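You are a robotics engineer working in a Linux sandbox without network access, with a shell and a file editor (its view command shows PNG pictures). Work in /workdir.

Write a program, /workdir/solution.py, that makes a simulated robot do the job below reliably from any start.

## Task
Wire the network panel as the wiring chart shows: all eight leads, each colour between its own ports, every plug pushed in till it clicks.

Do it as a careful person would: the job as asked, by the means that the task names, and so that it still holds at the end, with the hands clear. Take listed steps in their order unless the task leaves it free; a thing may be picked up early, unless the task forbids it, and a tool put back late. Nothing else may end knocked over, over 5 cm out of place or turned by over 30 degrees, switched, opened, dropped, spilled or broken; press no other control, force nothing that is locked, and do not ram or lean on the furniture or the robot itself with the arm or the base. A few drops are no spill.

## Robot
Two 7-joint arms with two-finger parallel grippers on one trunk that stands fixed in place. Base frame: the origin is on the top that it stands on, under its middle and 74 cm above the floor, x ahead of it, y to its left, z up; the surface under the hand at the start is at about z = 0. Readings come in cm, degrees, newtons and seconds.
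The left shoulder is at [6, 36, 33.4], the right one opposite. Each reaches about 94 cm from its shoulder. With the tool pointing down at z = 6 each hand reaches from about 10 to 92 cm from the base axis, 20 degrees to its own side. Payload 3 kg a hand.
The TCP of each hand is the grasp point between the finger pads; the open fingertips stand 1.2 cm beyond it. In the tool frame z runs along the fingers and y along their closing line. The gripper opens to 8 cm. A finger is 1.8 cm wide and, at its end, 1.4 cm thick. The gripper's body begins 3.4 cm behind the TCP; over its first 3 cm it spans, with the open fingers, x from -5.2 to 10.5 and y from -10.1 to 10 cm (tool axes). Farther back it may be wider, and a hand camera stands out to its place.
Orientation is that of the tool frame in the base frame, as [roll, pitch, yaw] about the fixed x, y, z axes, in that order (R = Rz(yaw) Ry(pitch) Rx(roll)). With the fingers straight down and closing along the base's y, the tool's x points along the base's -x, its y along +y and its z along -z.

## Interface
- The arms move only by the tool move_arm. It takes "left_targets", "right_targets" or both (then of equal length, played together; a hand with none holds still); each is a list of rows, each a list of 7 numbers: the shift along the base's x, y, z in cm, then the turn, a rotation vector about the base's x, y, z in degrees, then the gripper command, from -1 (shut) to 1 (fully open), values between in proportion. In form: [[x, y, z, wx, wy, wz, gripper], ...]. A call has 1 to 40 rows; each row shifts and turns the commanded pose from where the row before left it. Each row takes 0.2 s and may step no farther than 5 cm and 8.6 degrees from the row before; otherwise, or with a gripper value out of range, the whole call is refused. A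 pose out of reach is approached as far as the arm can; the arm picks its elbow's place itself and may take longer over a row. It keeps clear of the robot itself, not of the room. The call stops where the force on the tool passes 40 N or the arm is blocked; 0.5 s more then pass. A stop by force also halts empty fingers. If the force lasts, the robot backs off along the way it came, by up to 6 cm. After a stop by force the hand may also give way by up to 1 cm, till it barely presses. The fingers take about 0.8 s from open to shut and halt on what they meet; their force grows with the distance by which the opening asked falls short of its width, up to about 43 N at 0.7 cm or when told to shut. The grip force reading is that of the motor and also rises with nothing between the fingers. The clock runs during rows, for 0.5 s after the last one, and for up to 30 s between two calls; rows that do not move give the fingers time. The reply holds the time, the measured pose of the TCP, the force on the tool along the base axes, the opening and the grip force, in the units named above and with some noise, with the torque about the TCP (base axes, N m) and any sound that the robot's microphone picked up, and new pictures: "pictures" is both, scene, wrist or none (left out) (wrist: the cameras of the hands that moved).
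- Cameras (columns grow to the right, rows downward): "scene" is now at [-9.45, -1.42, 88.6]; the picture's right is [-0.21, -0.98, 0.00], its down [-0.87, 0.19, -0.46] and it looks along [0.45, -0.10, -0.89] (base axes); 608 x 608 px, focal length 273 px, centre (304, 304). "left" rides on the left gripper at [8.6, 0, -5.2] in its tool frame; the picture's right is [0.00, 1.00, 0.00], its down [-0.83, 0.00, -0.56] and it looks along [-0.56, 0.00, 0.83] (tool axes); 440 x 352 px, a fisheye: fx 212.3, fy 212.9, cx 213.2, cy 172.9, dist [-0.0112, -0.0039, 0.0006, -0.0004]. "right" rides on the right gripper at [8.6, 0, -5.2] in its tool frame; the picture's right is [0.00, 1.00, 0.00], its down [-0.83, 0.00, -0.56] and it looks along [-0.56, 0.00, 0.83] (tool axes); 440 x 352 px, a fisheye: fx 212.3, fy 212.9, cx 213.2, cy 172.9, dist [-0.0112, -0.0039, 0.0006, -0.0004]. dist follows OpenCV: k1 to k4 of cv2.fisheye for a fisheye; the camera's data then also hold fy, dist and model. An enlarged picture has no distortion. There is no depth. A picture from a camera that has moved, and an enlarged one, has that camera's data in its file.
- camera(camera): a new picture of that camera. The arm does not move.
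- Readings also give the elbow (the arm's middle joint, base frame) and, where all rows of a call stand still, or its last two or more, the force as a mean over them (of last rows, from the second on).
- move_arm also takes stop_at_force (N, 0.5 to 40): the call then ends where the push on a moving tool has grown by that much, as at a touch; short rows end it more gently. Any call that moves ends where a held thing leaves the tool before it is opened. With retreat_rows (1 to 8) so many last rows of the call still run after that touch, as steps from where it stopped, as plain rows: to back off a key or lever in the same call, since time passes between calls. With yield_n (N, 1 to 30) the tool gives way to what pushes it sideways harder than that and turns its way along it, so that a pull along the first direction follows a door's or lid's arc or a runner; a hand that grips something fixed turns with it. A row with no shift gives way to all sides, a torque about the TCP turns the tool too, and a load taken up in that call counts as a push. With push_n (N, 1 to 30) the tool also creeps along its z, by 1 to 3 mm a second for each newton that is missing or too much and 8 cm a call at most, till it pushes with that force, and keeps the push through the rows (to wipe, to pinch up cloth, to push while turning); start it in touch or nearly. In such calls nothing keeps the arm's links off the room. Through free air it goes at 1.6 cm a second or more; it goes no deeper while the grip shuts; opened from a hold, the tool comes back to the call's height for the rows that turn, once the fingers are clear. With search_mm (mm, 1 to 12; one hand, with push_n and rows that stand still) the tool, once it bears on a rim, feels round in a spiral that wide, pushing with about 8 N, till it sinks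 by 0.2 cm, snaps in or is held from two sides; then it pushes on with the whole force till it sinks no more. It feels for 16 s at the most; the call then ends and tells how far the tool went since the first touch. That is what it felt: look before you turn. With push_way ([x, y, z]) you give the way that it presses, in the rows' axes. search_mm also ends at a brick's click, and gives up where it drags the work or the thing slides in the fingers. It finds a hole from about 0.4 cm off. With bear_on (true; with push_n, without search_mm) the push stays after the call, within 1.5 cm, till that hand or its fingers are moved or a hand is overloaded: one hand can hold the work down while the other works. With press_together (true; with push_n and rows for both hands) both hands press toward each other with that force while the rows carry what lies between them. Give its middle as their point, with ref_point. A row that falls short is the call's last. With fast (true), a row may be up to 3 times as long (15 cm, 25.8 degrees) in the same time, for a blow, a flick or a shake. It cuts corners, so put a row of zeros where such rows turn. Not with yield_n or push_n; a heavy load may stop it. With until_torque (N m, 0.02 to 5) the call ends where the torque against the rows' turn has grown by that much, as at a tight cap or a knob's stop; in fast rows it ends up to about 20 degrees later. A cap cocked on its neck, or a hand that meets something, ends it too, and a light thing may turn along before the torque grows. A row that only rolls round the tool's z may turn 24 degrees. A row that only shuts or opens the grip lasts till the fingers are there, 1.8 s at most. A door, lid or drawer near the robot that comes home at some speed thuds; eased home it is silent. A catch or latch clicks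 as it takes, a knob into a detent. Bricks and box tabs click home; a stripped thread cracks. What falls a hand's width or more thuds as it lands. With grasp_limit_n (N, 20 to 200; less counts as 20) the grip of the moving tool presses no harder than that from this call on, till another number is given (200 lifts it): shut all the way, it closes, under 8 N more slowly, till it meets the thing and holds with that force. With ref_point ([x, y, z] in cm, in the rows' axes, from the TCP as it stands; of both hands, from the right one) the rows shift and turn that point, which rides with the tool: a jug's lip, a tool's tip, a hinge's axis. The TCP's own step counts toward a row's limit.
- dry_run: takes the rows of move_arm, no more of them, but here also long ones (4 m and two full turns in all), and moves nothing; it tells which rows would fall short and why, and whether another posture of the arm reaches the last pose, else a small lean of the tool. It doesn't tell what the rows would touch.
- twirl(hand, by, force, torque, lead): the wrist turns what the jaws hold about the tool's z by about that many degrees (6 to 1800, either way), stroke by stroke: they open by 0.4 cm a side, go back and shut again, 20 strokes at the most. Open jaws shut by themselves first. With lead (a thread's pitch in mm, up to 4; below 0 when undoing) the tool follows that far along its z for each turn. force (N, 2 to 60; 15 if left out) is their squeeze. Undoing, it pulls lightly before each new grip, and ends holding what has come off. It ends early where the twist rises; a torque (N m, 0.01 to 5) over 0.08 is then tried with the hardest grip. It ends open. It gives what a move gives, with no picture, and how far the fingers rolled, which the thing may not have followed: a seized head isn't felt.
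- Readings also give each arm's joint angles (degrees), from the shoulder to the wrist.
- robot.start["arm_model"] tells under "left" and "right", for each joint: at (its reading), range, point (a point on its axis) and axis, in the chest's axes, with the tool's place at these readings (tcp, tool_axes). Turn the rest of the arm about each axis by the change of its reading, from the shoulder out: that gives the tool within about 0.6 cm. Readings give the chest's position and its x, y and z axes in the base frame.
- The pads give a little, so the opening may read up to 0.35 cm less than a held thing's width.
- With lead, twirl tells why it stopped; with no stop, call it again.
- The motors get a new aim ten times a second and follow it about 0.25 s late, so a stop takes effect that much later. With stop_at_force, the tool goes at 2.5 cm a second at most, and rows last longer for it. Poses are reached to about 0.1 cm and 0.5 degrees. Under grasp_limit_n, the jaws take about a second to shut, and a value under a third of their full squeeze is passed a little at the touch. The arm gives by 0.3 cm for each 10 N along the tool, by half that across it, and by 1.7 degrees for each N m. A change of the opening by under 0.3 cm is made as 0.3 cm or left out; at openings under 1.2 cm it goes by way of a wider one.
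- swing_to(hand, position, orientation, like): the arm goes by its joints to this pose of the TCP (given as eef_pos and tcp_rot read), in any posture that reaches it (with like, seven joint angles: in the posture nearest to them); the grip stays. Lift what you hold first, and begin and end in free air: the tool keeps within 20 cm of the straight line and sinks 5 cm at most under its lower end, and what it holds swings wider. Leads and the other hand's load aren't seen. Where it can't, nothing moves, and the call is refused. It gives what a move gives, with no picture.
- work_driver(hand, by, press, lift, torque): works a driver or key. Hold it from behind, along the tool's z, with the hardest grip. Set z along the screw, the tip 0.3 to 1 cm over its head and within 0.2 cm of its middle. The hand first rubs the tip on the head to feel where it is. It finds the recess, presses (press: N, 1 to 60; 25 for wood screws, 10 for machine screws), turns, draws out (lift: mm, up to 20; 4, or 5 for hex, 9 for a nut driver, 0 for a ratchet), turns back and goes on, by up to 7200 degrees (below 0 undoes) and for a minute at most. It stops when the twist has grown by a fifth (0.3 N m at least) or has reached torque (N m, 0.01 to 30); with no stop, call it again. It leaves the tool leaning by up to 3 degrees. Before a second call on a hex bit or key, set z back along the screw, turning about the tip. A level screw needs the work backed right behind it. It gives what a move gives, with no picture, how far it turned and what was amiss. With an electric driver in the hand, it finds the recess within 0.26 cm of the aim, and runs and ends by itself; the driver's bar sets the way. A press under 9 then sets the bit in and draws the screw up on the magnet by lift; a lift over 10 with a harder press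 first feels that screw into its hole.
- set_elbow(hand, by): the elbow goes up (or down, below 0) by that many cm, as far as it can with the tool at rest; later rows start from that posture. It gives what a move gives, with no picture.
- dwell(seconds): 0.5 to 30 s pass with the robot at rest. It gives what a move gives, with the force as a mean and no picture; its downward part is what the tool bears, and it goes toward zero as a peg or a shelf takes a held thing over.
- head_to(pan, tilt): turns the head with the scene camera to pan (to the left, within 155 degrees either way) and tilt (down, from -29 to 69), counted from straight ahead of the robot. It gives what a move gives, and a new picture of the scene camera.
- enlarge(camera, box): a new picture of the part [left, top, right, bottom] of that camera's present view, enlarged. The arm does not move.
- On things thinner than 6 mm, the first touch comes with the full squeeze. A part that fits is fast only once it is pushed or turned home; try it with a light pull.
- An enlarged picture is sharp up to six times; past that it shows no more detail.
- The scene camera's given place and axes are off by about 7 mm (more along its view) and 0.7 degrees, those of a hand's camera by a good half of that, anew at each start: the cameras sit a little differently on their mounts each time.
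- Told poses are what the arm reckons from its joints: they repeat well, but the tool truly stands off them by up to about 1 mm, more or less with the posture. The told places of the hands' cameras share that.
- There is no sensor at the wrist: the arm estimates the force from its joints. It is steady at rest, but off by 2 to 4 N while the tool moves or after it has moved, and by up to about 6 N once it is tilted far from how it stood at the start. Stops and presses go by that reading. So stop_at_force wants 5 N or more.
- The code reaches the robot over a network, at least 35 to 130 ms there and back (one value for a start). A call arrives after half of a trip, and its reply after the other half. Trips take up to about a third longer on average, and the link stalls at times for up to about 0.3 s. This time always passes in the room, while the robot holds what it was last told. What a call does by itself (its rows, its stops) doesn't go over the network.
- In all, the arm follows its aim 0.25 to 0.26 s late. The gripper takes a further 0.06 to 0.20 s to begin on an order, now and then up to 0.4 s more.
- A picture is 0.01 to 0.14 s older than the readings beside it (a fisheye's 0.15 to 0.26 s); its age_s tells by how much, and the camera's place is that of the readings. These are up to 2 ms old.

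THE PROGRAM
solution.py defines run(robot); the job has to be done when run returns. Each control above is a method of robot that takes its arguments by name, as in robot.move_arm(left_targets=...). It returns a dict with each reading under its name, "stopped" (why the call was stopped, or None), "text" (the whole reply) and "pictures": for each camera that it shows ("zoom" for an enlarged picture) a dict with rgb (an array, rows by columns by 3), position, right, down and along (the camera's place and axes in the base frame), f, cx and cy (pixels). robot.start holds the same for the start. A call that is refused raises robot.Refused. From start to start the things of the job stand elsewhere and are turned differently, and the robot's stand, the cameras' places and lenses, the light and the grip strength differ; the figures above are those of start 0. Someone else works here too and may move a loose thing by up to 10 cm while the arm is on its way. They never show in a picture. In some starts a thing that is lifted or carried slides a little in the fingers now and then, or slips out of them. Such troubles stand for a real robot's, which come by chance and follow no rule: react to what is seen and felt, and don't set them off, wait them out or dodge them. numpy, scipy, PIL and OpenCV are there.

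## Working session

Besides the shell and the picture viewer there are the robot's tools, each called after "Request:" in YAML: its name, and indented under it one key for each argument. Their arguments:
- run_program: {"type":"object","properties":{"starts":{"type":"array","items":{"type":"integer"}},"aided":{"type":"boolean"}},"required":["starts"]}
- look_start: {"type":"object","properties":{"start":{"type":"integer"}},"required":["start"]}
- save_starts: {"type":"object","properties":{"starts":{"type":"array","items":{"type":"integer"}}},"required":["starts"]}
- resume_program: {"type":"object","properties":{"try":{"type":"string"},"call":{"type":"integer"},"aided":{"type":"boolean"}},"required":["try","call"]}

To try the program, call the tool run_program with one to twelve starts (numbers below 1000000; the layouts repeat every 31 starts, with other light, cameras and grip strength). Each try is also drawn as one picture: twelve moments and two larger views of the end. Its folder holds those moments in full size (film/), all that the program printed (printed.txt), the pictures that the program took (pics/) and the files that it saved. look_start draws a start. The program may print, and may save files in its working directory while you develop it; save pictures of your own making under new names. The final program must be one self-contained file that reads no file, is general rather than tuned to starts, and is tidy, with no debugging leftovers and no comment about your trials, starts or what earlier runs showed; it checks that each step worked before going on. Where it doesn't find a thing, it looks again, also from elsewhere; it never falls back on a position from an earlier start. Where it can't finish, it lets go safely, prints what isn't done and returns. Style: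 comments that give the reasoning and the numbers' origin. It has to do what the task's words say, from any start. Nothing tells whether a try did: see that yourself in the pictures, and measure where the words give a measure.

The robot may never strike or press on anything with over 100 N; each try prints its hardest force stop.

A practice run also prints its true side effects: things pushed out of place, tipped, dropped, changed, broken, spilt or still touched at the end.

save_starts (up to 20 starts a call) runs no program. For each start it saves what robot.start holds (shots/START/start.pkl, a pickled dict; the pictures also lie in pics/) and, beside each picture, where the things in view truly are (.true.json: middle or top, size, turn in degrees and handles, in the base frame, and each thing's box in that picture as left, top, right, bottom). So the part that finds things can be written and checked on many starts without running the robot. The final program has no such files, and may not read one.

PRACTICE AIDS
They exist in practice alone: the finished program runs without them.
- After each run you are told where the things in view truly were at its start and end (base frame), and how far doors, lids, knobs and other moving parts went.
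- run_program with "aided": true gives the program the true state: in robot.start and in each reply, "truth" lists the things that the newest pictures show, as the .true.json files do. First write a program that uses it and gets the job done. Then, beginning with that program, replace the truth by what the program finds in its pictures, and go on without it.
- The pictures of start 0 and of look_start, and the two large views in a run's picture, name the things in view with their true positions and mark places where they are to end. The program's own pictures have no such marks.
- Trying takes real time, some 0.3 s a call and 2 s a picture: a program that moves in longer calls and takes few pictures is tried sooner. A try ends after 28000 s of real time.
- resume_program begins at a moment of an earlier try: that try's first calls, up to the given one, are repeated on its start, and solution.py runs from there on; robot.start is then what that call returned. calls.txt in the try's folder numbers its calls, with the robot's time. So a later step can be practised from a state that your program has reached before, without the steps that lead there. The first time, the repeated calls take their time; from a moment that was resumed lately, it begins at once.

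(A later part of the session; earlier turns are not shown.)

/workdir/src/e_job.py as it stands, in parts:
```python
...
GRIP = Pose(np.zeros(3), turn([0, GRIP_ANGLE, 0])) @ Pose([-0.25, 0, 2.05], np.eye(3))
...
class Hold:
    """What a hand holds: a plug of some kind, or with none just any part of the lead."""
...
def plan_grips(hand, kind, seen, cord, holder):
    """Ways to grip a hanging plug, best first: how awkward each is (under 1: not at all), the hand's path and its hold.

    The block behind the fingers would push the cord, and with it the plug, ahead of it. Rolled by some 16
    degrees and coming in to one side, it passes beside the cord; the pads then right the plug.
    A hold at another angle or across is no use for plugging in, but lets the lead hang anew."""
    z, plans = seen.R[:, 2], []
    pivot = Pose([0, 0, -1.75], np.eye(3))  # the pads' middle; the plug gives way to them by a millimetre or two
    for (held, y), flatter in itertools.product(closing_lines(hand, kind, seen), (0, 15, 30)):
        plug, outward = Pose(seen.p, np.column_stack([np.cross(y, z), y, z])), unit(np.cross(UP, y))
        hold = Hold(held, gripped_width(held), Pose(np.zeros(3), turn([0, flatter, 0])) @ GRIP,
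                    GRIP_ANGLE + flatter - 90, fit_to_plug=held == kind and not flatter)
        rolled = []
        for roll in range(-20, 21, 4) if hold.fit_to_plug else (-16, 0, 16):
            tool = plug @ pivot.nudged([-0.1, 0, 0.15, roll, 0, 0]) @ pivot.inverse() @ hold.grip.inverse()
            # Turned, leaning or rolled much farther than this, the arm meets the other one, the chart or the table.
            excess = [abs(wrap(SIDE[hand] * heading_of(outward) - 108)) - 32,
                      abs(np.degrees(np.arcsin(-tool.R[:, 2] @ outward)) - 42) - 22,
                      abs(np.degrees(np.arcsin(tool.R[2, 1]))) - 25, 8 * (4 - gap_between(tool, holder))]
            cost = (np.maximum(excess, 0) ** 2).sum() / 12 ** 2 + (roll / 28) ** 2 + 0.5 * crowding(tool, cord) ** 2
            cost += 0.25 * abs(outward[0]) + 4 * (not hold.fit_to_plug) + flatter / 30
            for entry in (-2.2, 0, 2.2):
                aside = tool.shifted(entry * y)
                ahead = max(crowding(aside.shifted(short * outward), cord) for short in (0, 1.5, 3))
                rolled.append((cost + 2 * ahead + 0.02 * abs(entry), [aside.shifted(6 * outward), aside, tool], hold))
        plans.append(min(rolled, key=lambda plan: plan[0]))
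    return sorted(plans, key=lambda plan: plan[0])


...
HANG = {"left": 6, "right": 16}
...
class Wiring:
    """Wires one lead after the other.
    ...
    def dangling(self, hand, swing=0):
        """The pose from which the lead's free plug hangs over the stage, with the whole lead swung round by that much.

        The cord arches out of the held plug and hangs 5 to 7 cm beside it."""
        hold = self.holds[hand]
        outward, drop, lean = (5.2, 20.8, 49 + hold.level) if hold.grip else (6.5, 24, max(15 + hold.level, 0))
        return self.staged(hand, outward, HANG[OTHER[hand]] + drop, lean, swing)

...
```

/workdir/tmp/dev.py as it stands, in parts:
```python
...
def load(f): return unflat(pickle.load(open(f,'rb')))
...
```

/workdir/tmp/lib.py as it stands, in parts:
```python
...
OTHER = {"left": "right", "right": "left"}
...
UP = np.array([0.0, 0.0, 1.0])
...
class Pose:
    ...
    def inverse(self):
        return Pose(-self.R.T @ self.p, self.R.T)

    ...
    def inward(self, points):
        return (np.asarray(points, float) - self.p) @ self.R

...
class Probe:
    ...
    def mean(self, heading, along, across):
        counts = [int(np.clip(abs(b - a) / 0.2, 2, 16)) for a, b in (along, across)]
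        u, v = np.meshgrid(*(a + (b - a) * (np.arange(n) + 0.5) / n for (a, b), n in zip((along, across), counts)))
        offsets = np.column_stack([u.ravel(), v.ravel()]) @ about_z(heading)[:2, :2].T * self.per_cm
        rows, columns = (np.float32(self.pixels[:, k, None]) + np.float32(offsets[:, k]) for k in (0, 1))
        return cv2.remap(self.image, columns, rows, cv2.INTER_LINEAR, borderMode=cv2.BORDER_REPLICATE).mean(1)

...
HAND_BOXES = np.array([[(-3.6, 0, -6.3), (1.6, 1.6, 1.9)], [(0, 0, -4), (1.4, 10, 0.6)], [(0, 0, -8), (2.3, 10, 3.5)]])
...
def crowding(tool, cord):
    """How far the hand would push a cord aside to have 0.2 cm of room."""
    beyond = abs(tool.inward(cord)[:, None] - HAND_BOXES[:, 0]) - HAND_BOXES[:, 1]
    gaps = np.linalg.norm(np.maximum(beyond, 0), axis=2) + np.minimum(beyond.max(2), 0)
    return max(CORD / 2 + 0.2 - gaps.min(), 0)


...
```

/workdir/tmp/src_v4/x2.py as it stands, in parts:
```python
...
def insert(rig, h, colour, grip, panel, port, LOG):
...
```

View /workdir/tmp/a.png

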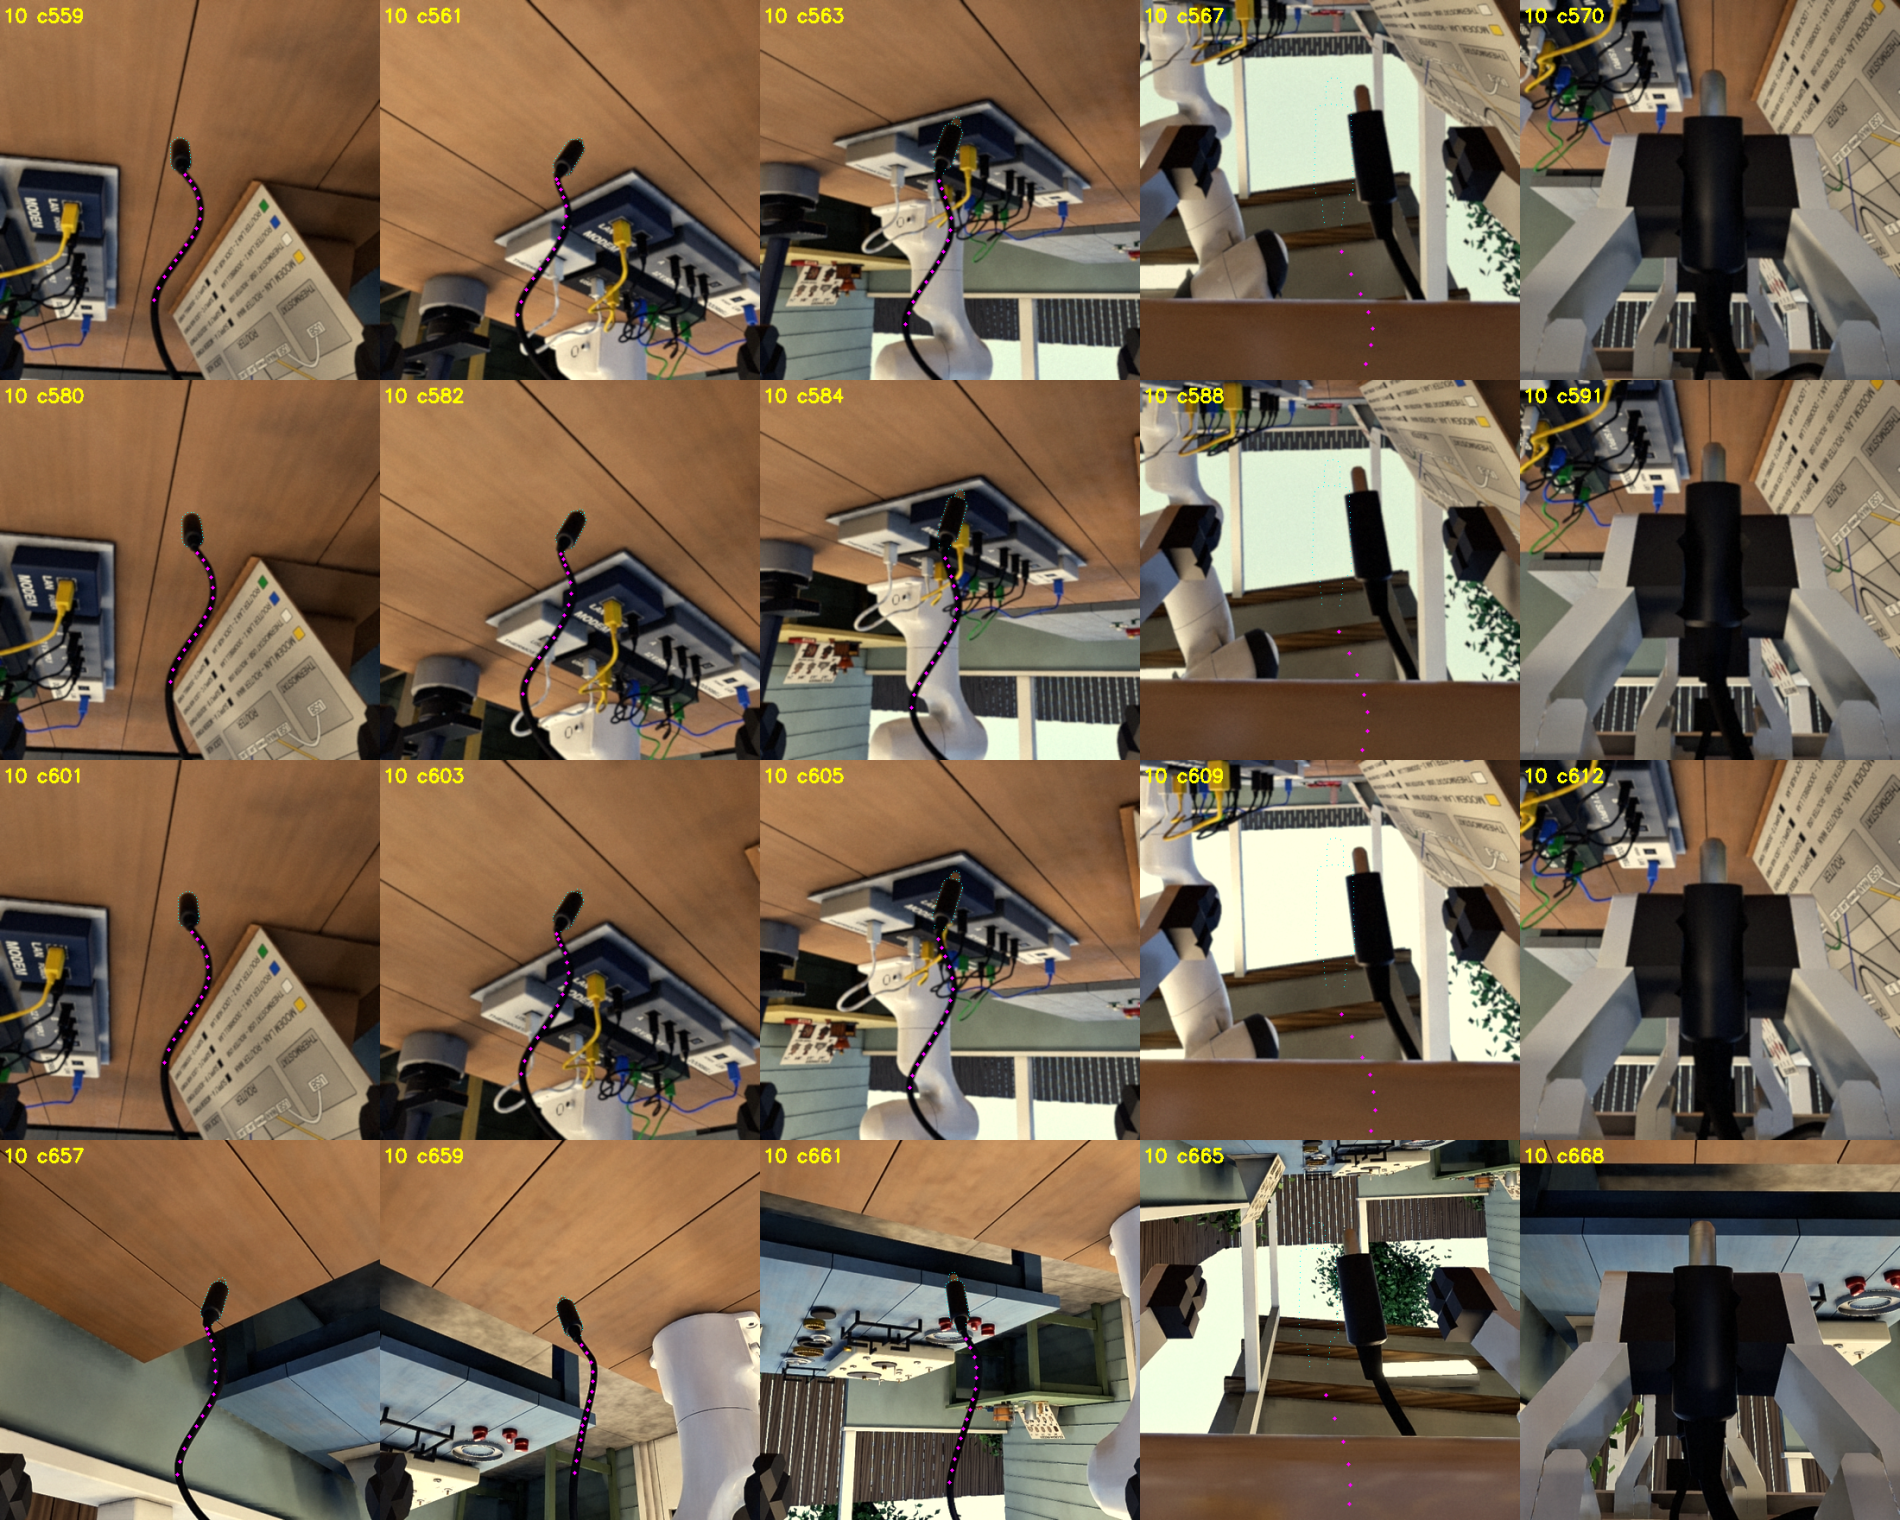

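```bash
cd /workdir && cat > tmp/t36.py <<'E'
import sys; sys.path.insert(0,'/workdir/tmp')
from dev import *
np.set_printoptions(linewidth=200,suppress=True)
for a in sys.argv[1:]:
    run,n=a.split(':'); L=load(f'/workdir/runs/{run}/log.pkl')['log']; i=[k for k,e in enumerate(L) if e['n']==int(n)][0]; e=L[i]; t=L[i+1]['tool']
    print(a, L[i+1]['tag'], 'lean',np.degrees(np.arccos(-t.R[2,2])).round(0),'crowd',crowding(t,e['cord'])); print(t.inward(e['cord']).T.round(1))
E
python tmp/t36.py 025_start110:563 025_start110:584 025_start110:605 025_start110:661 025_start110:643
```

```text
025_start110:563 grip lean 59.0 crowd 0.39442255265503356
[[-1.1 -1.5 -1.9 -2.4 -2.9 -3.5 -4.  -4.4 -4.8 -5.2 -5.6 -5.9 -6.3 -6.8 -7.3]
 [ 0.3  0.5  0.8  1.   1.2  1.1  1.   0.8  0.5  0.2 -0.  -0.3 -0.5 -0.7 -0.9]
 [-1.8 -2.2 -2.5 -2.8 -3.  -3.3 -3.5 -3.9 -4.2 -4.6 -5.  -5.4 -5.8 -6.1 -6.4]]
025_start110:584 grip lean 56.0 crowd 0.3896093864857775
[[-1.3 -1.7 -2.1 -2.5 -3.1 -3.6 -4.1 -4.5 -5.  -5.3 -5.7 -6.  -6.3 -6.8 -7.2]
 [ 0.2  0.5  0.7  0.9  1.   1.   0.9  0.7  0.4  0.2 -0.1 -0.4 -0.6 -0.9 -1. ]
 [-1.8 -2.1 -2.5 -2.8 -3.1 -3.4 -3.7 -4.  -4.4 -4.7 -5.2 -5.6 -6.  -6.4 -6.7]]
025_start110:605 grip lean 57.0 crowd 0.4236751641319334
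[[-1.1 -1.5 -1.9 -2.4 -2.9 -3.4 -3.9 -4.4 -4.8 -5.2 -5.6 -5.9 -6.3 -6.7 -7.2]
 [ 0.2  0.5  0.8  1.   1.2  1.2  1.1  0.9  0.7  0.4  0.1 -0.1 -0.4 -0.6 -0.7]
 [-1.9 -2.3 -2.6 -2.9 -3.1 -3.4 -3.7 -4.  -4.4 -4.8 -5.1 -5.6 -6.  -6.4 -6.7]]
025_start110:661 grip lean 54.0 crowd 0.6268340362075342
[[-1.2 -1.5 -1.9 -2.4 -2.9 -3.4 -3.9 -4.4 -4.8 -5.2 -5.5 -5.8 -6.1 -6.6 -7. ]
 [ 0.2  0.5  0.7  0.8  0.9  0.9  0.8  0.7  0.4  0.2 -0.1 -0.3 -0.5 -0.7 -0.8]
 [-1.8 -2.3 -2.7 -3.  -3.3 -3.6 -3.9 -4.2 -4.6 -5.  -5.5 -5.9 -6.4 -6.7 -7.1]]
025_start110:643 grip lean 58.0 crowd 0.07428369559444792
[[-1.  -1.3 -1.6 -2.1 -2.6 -3.1 -3.6 -4.  -4.3 -4.6 -4.9 -5.2 -5.5 -5.8 -6.3]
 [ 0.2  0.5  0.6  0.8  0.7  0.5  0.1 -0.4 -0.9 -1.4 -1.9 -2.4 -2.9 -3.3 -3.6]
 [-1.9 -2.4 -2.9 -3.3 -3.6 -3.7 -3.8 -3.9 -3.9 -4.  -4.2 -4.3 -4.4 -4.6 -4.8]]
```

```bash
cd /workdir && cat > tmp/t37.py <<'E'
import sys; sys.path.insert(0,'/workdir/tmp')
from dev import *
import re
rows=[]
for d in sorted(sum([glob.glob(f'/workdir/runs/{a}*') for a in sys.argv[1:]],[])):
    L=load(d+'/log.pkl')['log']
    for i,e in enumerate(L[:-2]):
        if 'cord' in e and L[i+1]['tag']=='grip':
            t=L[i+1]['tool']; n=L[i+2]; c=t.inward(e['cord']); plug=e['plug']
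            if abs((t.inverse()@plug).inward([0,0,0])[2]+2)>0.7: continue  # raised meanwhile
            beyond=abs(c[:,None]-HAND_BOXES[:,0])-HAND_BOXES[:,1]; gaps=np.linalg.norm(np.maximum(beyond,0),axis=2)+np.minimum(beyond.max(2),0)
            k=np.unravel_index(gaps.argmin(),gaps.shape)
            g=(n['tool'].inverse()@n['fits'][0][2]).inward([0,0,0]) if n['tag']=='check_grip' else np.full(3,np.nan)
            rows.append((d[14:],e['n'],e['name'][0],e['colour'],gaps.min(),k,c[k[0]].round(1),np.degrees(np.arcsin(t.R[:,1]@plug.R[:,2])),np.degrees(np.arccos(-plug.R[2,2])),g[0]-.25,g[2]+2.05))
rows.sort(key=lambda r:r[4])
import pickle; pickle.dump(rows,open('/workdir/tmp/takes.pkl','wb'))
for lo,hi in ((-9,-.2),(-.2,0),(0,.1),(.1,.22),(.22,.32),(.32,.42),(.42,.6),(.6,9)):
  for col in ('black','other'):
    r=[x for x in rows if lo<=x[4]<hi and (x[3]=='black')==(col=='black')]
    if r:
        e=np.array([x[-2:] for x in r]); print(f'gap {lo}..{hi} {col} n{len(r)} nan{np.isnan(e[:,0]).sum()} mean',np.nanmean(e,0).round(2),'sd',np.nanstd(e,0).round(2),'bad',int((np.hypot(*e.T)>.55).sum()))
for x in rows:
    if not np.hypot(*x[-2:])<.55: print(x[:4],f'gap{x[4]:.2f}',tuple(map(int,x[5])),x[6],f'roll{x[7]:.0f} tilt{x[8]:.0f} err {x[9]:.2f} {x[10]:.2f}')
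E
python tmp/t37.py 023 024 025
```

```text
gap -9..-0.2 black n7 nan2 mean [-0.04  0.1 ] sd [0.26 0.29] bad 1
gap -9..-0.2 other n27 nan0 mean [ 0.07 -0.08] sd [0.29 0.19] bad 3
gap -0.2..0 black n17 nan1 mean [ 0.17 -0.05] sd [0.31 0.27] bad 4
gap -0.2..0 other n36 nan0 mean [ 0.04 -0.02] sd [0.24 0.17] bad 1
gap 0..0.1 black n24 nan0 mean [0.15 0.04] sd [0.33 0.18] bad 6
gap 0..0.1 other n9 nan0 mean [-0.07  0.04] sd [0.3  0.17] bad 1
gap 0.1..0.22 black n21 nan1 mean [0.04 0.07] sd [0.2  0.12] bad 1
gap 0.1..0.22 other n9 nan2 mean [-0.12  0.02] sd [0.24 0.19] bad 0
gap 0.22..0.32 black n5 nan0 mean [0.07 0.08] sd [0.14 0.05] bad 0
gap 0.22..0.32 other n9 nan0 mean [-0.04  0.12] sd [0.24 0.14] bad 0
gap 0.32..0.42 black n4 nan0 mean [-0.12  0.12] sd [0.13 0.21] bad 0
gap 0.32..0.42 other n3 nan1 mean [-0.3   0.06] sd [0.2  0.07] bad 0
gap 0.42..0.6 black n5 nan0 mean [0.04 0.17] sd [0.04 0.04] bad 0
gap 0.42..0.6 other n6 nan1 mean [0.17 0.06] sd [0.41 0.26] bad 2
gap 0.6..9 other n13 nan4 mean [-0.12  0.14] sd [0.27 0.15] bad 1
('025_start107', 583, 'l', 'black') gap-0.46 (7, 0) [-2.9  1.1 -5.3] roll-16 tilt4 err nan nan
('025_start110', 522, 'l', 'black') gap-0.34 (8, 0) [-4.7  0.8 -4.7] roll0 tilt6 err nan nan
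('025_start106', 65, 'r', 'white') gap-0.33 (8, 0) [-4.7  0.6 -4.7] roll-4 tilt10 err 0.62 -0.03
('023_start66', 180, 'l', 'yellow') gap-0.29 (8, 0) [-4.4 -1.  -4.7] roll8 tilt7 err 0.88 -0.38
('025_start107', 204, 'r', 'yellow') gap-0.28 (8, 0) [-4.1 -1.3 -4.9] roll12 tilt3 err 0.52 -0.37
('025_start110', 661, 'r', 'black') gap-0.20 (8, 0) [-4.8  0.4 -4.6] roll0 tilt21 err -0.52 0.61
('025_start107', 560, 'l', 'black') gap-0.13 (13, 0) [-4.6 -1.5 -7.7] roll20 tilt4 err nan nan
('024_start75', 65, 'r', 'white') gap-0.10 (8, 0) [-4.9  0.4 -4.5] roll-0 tilt10 err 0.66 -0.03
('025_start107', 602, 'l', 'black') gap-0.06 (12, 0) [-4.7 -1.5 -6.9] roll20 tilt4 err 0.50 -0.95
('025_start93', 426, 'l', 'black') gap-0.05 (6, 0) [-2.7 -1.5 -4.5] roll8 tilt24 err 0.60 -0.16
('023_start63', 536, 'l', 'black') gap-0.04 (5, 2) [-1.9 -1.4 -4.5] roll16 tilt7 err 0.62 -0.25
('025_start110', 684, 'r', 'black') gap-0.04 (8, 0) [-4.9  0.5 -4.4] roll-0 tilt19 err 0.46 0.34
('025_start110', 605, 'l', 'black') gap0.00 (9, 0) [-5.2  0.4 -4.8] roll-0 tilt24 err -0.32 0.57
('025_start110', 563, 'l', 'black') gap0.03 (9, 0) [-5.2  0.2 -4.6] roll0 tilt26 err -0.30 0.48
('025_start110', 584, 'l', 'black') gap0.04 (8, 0) [-5.   0.4 -4.4] roll0 tilt23 err 0.72 0.02
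('023_start66', 442, 'l', 'black') gap0.04 (8, 0) [-4.2 -1.6 -4.6] roll8 tilt10 err 0.76 -0.08
('023_start66', 319, 'l', 'black') gap0.04 (7, 0) [-4.  -1.3 -4.4] roll8 tilt8 err 0.68 -0.28
('023_start66', 340, 'l', 'black') gap0.06 (8, 0) [-4.  -1.7 -4.8] roll8 tilt8 err 0.56 -0.02
('025_start106', 336, 'l', 'blue') gap0.06 (10, 0) [-5.1 -1.7 -5.8] roll12 tilt18 err -0.54 0.36
('024_start75', 135, 'r', 'green') gap0.12 (8, 0) [-5.1  1.3 -4.3] roll-0 tilt18 err nan nan
('023_start66', 422, 'l', 'black') gap0.13 (7, 0) [-4.  -1.4 -4.3] roll8 tilt10 err 0.58 -0.01
('024_start75', 298, 'l', 'green') gap0.16 (8, 0) [-3.   1.7 -4.3] roll16 tilt41 err nan nan
('023_start66', 564, 'l', 'black') gap0.18 (12, 0) [-5.3 -1.8 -6.5] roll16 tilt2 err nan nan
('025_start106', 217, 'r', 'yellow') gap0.42 (8, 0) [-5.3  0.4 -4. ] roll-0 tilt2 err nan nan
('023_start62', 46, 'r', 'white') gap0.48 (10, 0) [-5.1  2.1 -5.4] roll-16 tilt2 err 0.90 -0.07
('023_start62', 393, 'r', 'green') gap0.57 (12, 2) [-2.9  3.8 -7.3] roll-0 tilt26 err nan nan
('023_start62', 293, 'l', 'green') gap0.58 (11, 0) [-5.5  1.8 -3.9] roll-0 tilt32 err -0.26 0.49
('025_start107', 65, 'l', 'white') gap0.63 (6, 0) [-3.   2.2 -4.3] roll-8 tilt10 err 0.60 -0.04
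('024_start75', 378, 'l', 'green') gap0.69 (6, 0) [-3.6  1.6 -3.7] roll-0 tilt35 err nan nan
('024_start75', 339, 'l', 'green') gap0.83 (6, 0) [-3.6  1.7 -3.6] roll0 tilt36 err nan nan
('024_start75', 504, 'r', 'green') gap1.62 (1, 1) [-2.   0.2 -1.9] roll-0 tilt36 err nan nan
('024_start75', 533, 'r', 'green') gap1.62 (1, 1) [-1.8  0.2 -1.8] roll0 tilt36 err nan nan
```

```bash
cd /workdir && cat > tmp/t38.py <<'E'
import sys; sys.path.insert(0,'/workdir/tmp')
from dev import *
rows=pickle.load(open('/workdir/tmp/takes.pkl','rb'))
for col in ('black','other'):
  for lo,hi in ((0,6),(6,10),(10,14),(14,18),(18,25)):
    for g0,g1 in ((-9,-.1),(-.1,.1),(.1,9)):
        e=np.array([x[-2:] for x in rows if lo<=abs(x[7])<hi and g0<=x[4]<g1 and (x[3]=='black')==(col=='black') and not np.isnan(x[-1])])
        if len(e): print(col,'roll',lo,hi,'gap',g0,g1,'n',len(e),'rms',np.sqrt((e**2).mean(0)).round(2),'bad',(np.hypot(*e.T)>.55).sum())
E
python tmp/t38.py; cat tmp/t33.py
```

```text
black roll 0 6 gap -9 -0.1 n 3 rms [0.34 0.37] bad 1
black roll 0 6 gap -0.1 0.1 n 5 rms [0.43 0.37] bad 4
black roll 0 6 gap 0.1 9 n 6 rms [0.18 0.25] bad 0
black roll 6 10 gap -0.1 0.1 n 13 rms [0.4  0.12] bad 4
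black roll 6 10 gap 0.1 9 n 7 rms [0.23 0.15] bad 1
black roll 10 14 gap -9 -0.1 n 4 rms [0.23 0.15] bad 0
black roll 10 14 gap -0.1 0.1 n 9 rms [0.27 0.11] bad 0
black roll 10 14 gap 0.1 9 n 8 rms [0.16 0.11] bad 0
black roll 14 18 gap -9 -0.1 n 2 rms [0.25 0.09] bad 0
black roll 14 18 gap -0.1 0.1 n 7 rms [0.32 0.11] bad 1
black roll 14 18 gap 0.1 9 n 13 rms [0.16 0.12] bad 0
black roll 18 25 gap -0.1 0.1 n 2 rms [0.47 0.68] bad 1
other roll 0 6 gap -9 -0.1 n 11 rms [0.32 0.24] bad 2
other roll 0 6 gap -0.1 0.1 n 4 rms [0.24 0.11] bad 0
other roll 0 6 gap 0.1 9 n 20 rms [0.23 0.24] bad 1
other roll 6 10 gap -9 -0.1 n 9 rms [0.32 0.24] bad 1
other roll 6 10 gap 0.1 9 n 2 rms [0.54 0.07] bad 1
other roll 10 14 gap -9 -0.1 n 17 rms [0.27 0.21] bad 1
other roll 10 14 gap -0.1 0.1 n 8 rms [0.24 0.17] bad 1
other roll 10 14 gap 0.1 9 n 3 rms [0.11 0.11] bad 0
other roll 14 18 gap -9 -0.1 n 9 rms [0.21 0.1 ] bad 0
other roll 14 18 gap -0.1 0.1 n 14 rms [0.27 0.12] bad 0
other roll 14 18 gap 0.1 9 n 7 rms [0.44 0.14] bad 1
import sys,time; sys.path.insert(0,'/workdir/tmp')
from dev import *
np.set_printoptions(suppress=True,precision=1,linewidth=200)
for run in sys.argv[1:]:
    D=load(f'/workdir/runs/{run}/log.pkl'); L=D['log']; st=D['state']
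    W=Wiring.__new__(Wiring); W.__dict__.update(st); W.seated=set(); W.set_stage=None
    for e in L:
        if 'cord' in e:
            h=e['name']; o=OTHER[h]; W.holds={o:Hold('lan',1.4,GRIP)}; W.stage=e['point']-(HANG[h]+5)*UP
            t=time.time(); R=plan_grips(h,e['want'],e['plug'],e['cord'],W.dangling(o)); t=time.time()-t
            print(run[-2:],e['n'],h[0],e['want'],np.degrees(e['plug'].R[:2,2]),[f"{c:.1f} hd{heading_of(camera_side(p[-1])):.0f} gap{gap_between(p[-1],W.dangling(o)):.0f} {k.kind[-3:]}{k.level+57}" for c,p,k in R[:3]],f"{t:.3f}")
```

```bash
cd /workdir && python - <<'E'
p='src/e_job.py'; s=open(p).read()
a="(roll / 28) ** 2 + 0.5 * crowding(tool, cord) ** 2"
assert a in s
s=s.replace(a,"(roll / 23) ** 4 + 2 * crowding(tool, cord) ** 2")
open(p,'w').write(s)
E
cat > tmp/t39.py <<'E'
import sys,time; sys.path.insert(0,'/workdir/tmp')
from dev import *
import collections
res=[]
for d in sorted(sum([glob.glob(f'/workdir/runs/{a}*') for a in sys.argv[1:]],[])):
    D=load(d+'/log.pkl'); L=D['log']; st=D['state']
    W=Wiring.__new__(Wiring); W.__dict__.update(st); W.seated=set()
    for e in L:
        if 'cord' in e:
            h=e['name']; o=OTHER[h]; W.holds={o:Hold('lan',1.4,GRIP)}; W.stage=e['point']-(HANG[h]+5)*UP
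            c,p,k=plan_grips(h,e['want'],e['plug'],e['cord'],W.dangling(o))[0]; t=p[-1]
            res.append((d[14:],e['n'],e['colour'],c,abs(np.degrees(np.arcsin(t.R[:,1]@e['plug'].R[:,2]))),.425-crowding(t,e['cord']),k.fit_to_plug))
for col in ('black','other'):
    r=[x for x in res if (x[2]=='black')==(col=='black') and x[6]]
    print(col,len(r),'cost',np.percentile([x[3] for x in r],[25,50,75,90,97]).round(2),'gap',np.percentile([x[5] for x in r],[3,10,25,50,75]).round(2),sorted(collections.Counter(round(x[4]/4)*4 for x in r).items()))
print([(x[0],x[1],round(x[3],1),round(x[4]),round(x[5],2)) for x in res if x[0]=='025_start110' and x[1]>500 or x[0]=='025_start107' and x[1]>550])
E
python tmp/t39.py 023 024 025
```

```text
black 89 cost [0.17 0.34 0.43 0.61 1.63] gap [-0.    0.13  0.19  0.29  0.42] [(0, 4), (4, 4), (8, 5), (12, 35), (16, 36), (20, 5)]
other 121 cost [0.28 0.54 0.67 1.   1.61] gap [-0.04  0.07  0.21  0.34  0.42] [(0, 20), (4, 9), (8, 7), (12, 9), (16, 46), (20, 30)]
[('025_start107', 560, np.float64(1.9), 20, np.float64(-0.02)), ('025_start107', 583, np.float64(1.3), 20, np.float64(0.14)), ('025_start107', 602, np.float64(1.7), 20, np.float64(0.01)), ('025_start107', 623, np.float64(0.0), 8, 0.42), ('025_start107', 642, np.float64(0.0), 8, 0.42), ('025_start107', 683, np.float64(0.0), 4, np.float64(0.42)), ('025_start107', 701, np.float64(0.7), 4, np.float64(0.23)), ('025_start110', 522, np.float64(0.2), 12, np.float64(0.37)), ('025_start110', 545, np.float64(0.4), 16, np.float64(0.22)), ('025_start110', 563, np.float64(0.1), 0, np.float64(0.22)), ('025_start110', 584, np.float64(0.2), 4, np.float64(0.19)), ('025_start110', 605, np.float64(0.2), 4, np.float64(0.2)), ('025_start110', 643, np.float64(0.0), 0, 0.42), ('025_start110', 661, np.float64(0.2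), 12, 0.42), ('025_start110', 684, np.float64(0.2), 12, 0.42)]
```

```bash
cd /workdir && grep -h "STOP" runs/0[12]*/printed.txt | sed 's/^\[[^]]*\] //; s/[0-9.]\+/N/g' | sort | uniq -c | sort -rn | head -20; grep -l "STOP.*\(left the\|slip\|lost\)" runs/*/printed.txt; grep -h "lead: " runs/02[2-5]*/printed.txt | sed 's/^[a-z]* lead: //; s/[0-9.]\+/N/g' | cut -c1-90| sort | uniq -c | sort -rn | head -20
```

```text
     53 STOP stopped in row N (left hand): the arm was blocked (arm near the other arm); the commanded pose is now the meas
      9 STOP stopped in row N (left hand): the force on the tool passed its limit at N N (the readings are from after the 
      7 STOP stopped in row N (left hand): the force on the tool changed by as much as was asked; the commanded pose now li
      6 STOP stopped in row N (right hand): the force on the tool passed its limit at N N (the readings are from after the
      6 STOP stopped in row N (right hand): the force on the tool changed by as much as was asked; the commanded pose now l
      6 STOP stopped in row N (left hand): the force on the tool passed its limit at N N (the readings are from after the
      4 STOP stopped in row N (right hand): the force on the tool passed its limit at N N (the readings are from after th
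      3 STOP stopped in row N (right hand): the held thing left the tool; the commanded pose is now the measured one
      2 STOP stopped in row N (left hand): the held thing left the tool; the commanded pose is now the measured one
      1 STOP stopped in row N (left hand): the arm was blocked (hand on something outside); the commanded pose is now the m
runs/019_start5/printed.txt
runs/021_start36/printed.txt
runs/021_start38/printed.txt
runs/022_start38/printed.txt
     45 a hand fell short of its aim
     20 the plug sits badly in the fingers
     10 the plug could only be gripped askew
     10 the fingers closed to N cm
      5 it does not lie where it seemed to
      2 no plug was seen hanging still
      1 stopped in row N (right hand): the held thing left the tool; the commanded pose is now the
      1 stopped in row N (left hand): the force on the tool passed its limit at N N (the readings 
      1 stopped in row N (left hand): the arm was blocked (hand on something outside); the command
      1 no part of the lead lies where it can be gripped
```

```bash
cd /workdir && for r in 019_start5 021_start36 021_start38 022_start38; do echo "== $r"; grep -B3 -A4 "held thing left" runs/$r/printed.txt | grep -v "^\[[^]]*\]  *text" | cut -c1-190; done
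```

```text
== 019_start5
[345s c215] short left [35.9 42.8  1.1] [ 0.  -0.   0.4] [-0. -0.  0.] [-109.7, -41.3, 121.3, 158.5, 94.6, 34.6, -34.0]
[346s c216]  gripped left None [35.9 42.8  1.5] moved [1.2 1.7 0.4] 0.24 [0.99, 0.96, 0.95]
[350s c217] heard: thud, thud
[350s c217] STOP stopped in row 17 (left hand): the held thing left the tool; the commanded pose is now the measured one
[350s c217] short left [34.  41.4 30. ] [1.5 1.  4.4] [  0.  -0. 152.] [-52.5, -56.5, 33.8, 155.9, 28.2, 77.4, -47.4]
black lead: stopped in row 17 (left hand): the held thing left the tool; the commanded pose is now the measured one
[357s c220] swing left
black lead: there is no room to grip it
[363s c229] no reach {'left': [32.0, 39.0, 2.0]}
[363s c230] no reach {'right': [32.0, 39.0, 2.0]}
== 021_start36
[268s c146]  hang right [-2.1  0.5 12.6] ax[-5. 10.] hd-109 [0.71] [0.71, 0.37, 0.7, 0.39, 0.69, 0.39]
[274s c149]   shut 1.44 side -1
[276s c151]   grip right [ 0.61  0.05 -2.17] 0.83
[280s c153] STOP stopped in row 18 (right hand): the held thing left the tool; the commanded pose is now the measured one
[280s c153] short right [ 35.9 -15.1  10.8] [-0.1 -0.   9.2] [ -3.  -4. -36.] [-72.7, 64.6, 95.9, 147.0, -40.7, 70.6, -87.4]
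[280s c153] short left [33.6 -0.3 16.4] [ 0.1 -0.   3.9] [-0.  0. -0.] [42.1, -7.3, 12.1, 153.7, 36.4, 19.5, -62.5]
green lead: stopped in row 18 (right hand): the held thing left the tool; the commanded pose is now the measured one
[291s c158] swing right
[291s c158]  holds {'left': ('lan', True)}
[307s c168]  hang right [-1.4  0.9 12.1] ax[3. 8.] hd-117 [0.56, 0.54, 0.68] [0.31, 0.44, 0.67, 0.44, 0.68, 0.31]
[318s c172]   shut 1.44 side -1
== 021_start38
[263s c180]  hang right [ 1.2  1.2 14. ] ax[ 6. 32.] hd-86 [0.37, 0.37] [0.37, 0.37, 0.37, 0.21, 0.17, 0.15]
[270s c183]   shut 1.54 side 1
[272s c185]   grip right [ 0.47  0.01 -2.07] 0.76
[275s c187] STOP stopped in row 11 (left hand): the held thing left the tool; the commanded pose is now the measured one
[275s c187] short left [30.6  0.7 10.3] [ 0.   0.  10.5] [ 7. -5. 49.] [53.2, -8.8, -4.1, 150.5, 39.3, 40.5, -104.4]
[275s c187] short right [ 32.2 -14.2  16.4] [-0.  -0.   5.1] [-0.  0.  0.] [-104.1, 41.4, 126.2, 169.9, -26.0, 32.5, -47.7]
white lead: stopped in row 11 (left hand): the held thing left the tool; the commanded pose is now the measured one
[277s c189]  holds {'left': (None, False), 'right': ('usb', True)}
[301s c210]  hang left [-0.  -1.1 13.2] ax[ -3. -27.] hd57 [0.7] [0.7, 0.23, 0.7, 0.21, 0.53, 0.22]
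[312s c214]   shut 1.7 side -1
white lead: the fingers closed to 1.7 cm
--
[576s c352]  holds {}
[588s c360]  gripped right None lean 0 [ 38.2 -44.1   1.4] moved [-0.4  0. ] 0.43 [(1.0, 0.03), (1.0, 0.01)]
[591s c362] heard: thud
[591s c362] STOP stopped in row 11 (right hand): the held thing left the tool; the commanded pose is now the measured one
[591s c362] short right [ 38.2 -44.1  42. ] [  0.1   0.  -17.9] [34. -7. -0.] [-69.2, -29.7, 38.7, 156.8, 51.6, 74.9, 38.4]
white lead: stopped in row 11 (right hand): the held thing left the tool; the commanded pose is now the measured one
[603s c367] swing right
[603s c367]  holds {}
white lead: the fingers closed to 1.73 cm
[622s c380] swing right
== 022_start38
[54s c35]  gripped right lan lean 0 [ 46.6 -37.8   1.6] moved [-0.4  0. ] 1.41 [(0.85, 0.29)]
[54s c36] no reach <genexpr> {'right': [39.0, -38.0, 42.0]}
[56s c38] heard: thud
[56s c38] STOP stopped in row 7 (right hand): the held thing left the tool; the commanded pose is now the measured one
[56s c38] short lift right [ 38.6 -37.8  42. ] [  4.    0.1 -21. ] [ 0. -0.  0.] [ -25  -19    3  141    1   58 -113] [   6  -20   -9  160   -5   40 -179]
blue lead: stopped in row 7 (right hand): the held thing left the tool; the commanded pose is now the measured one
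[62s c43]  holds {}
[73s c51]  gripped right lan lean -25 [ 46.9 -37.1   1.8] moved [-0.2 -0.2] 1.41 [(0.88, 0.18)]
[73s c52] no reach <genexpr> {'right': [39.0, -37.0, 42.0]}
[73s c53] no reach <genexpr> {'right': [39.0, -37.0, 42.0]}
```

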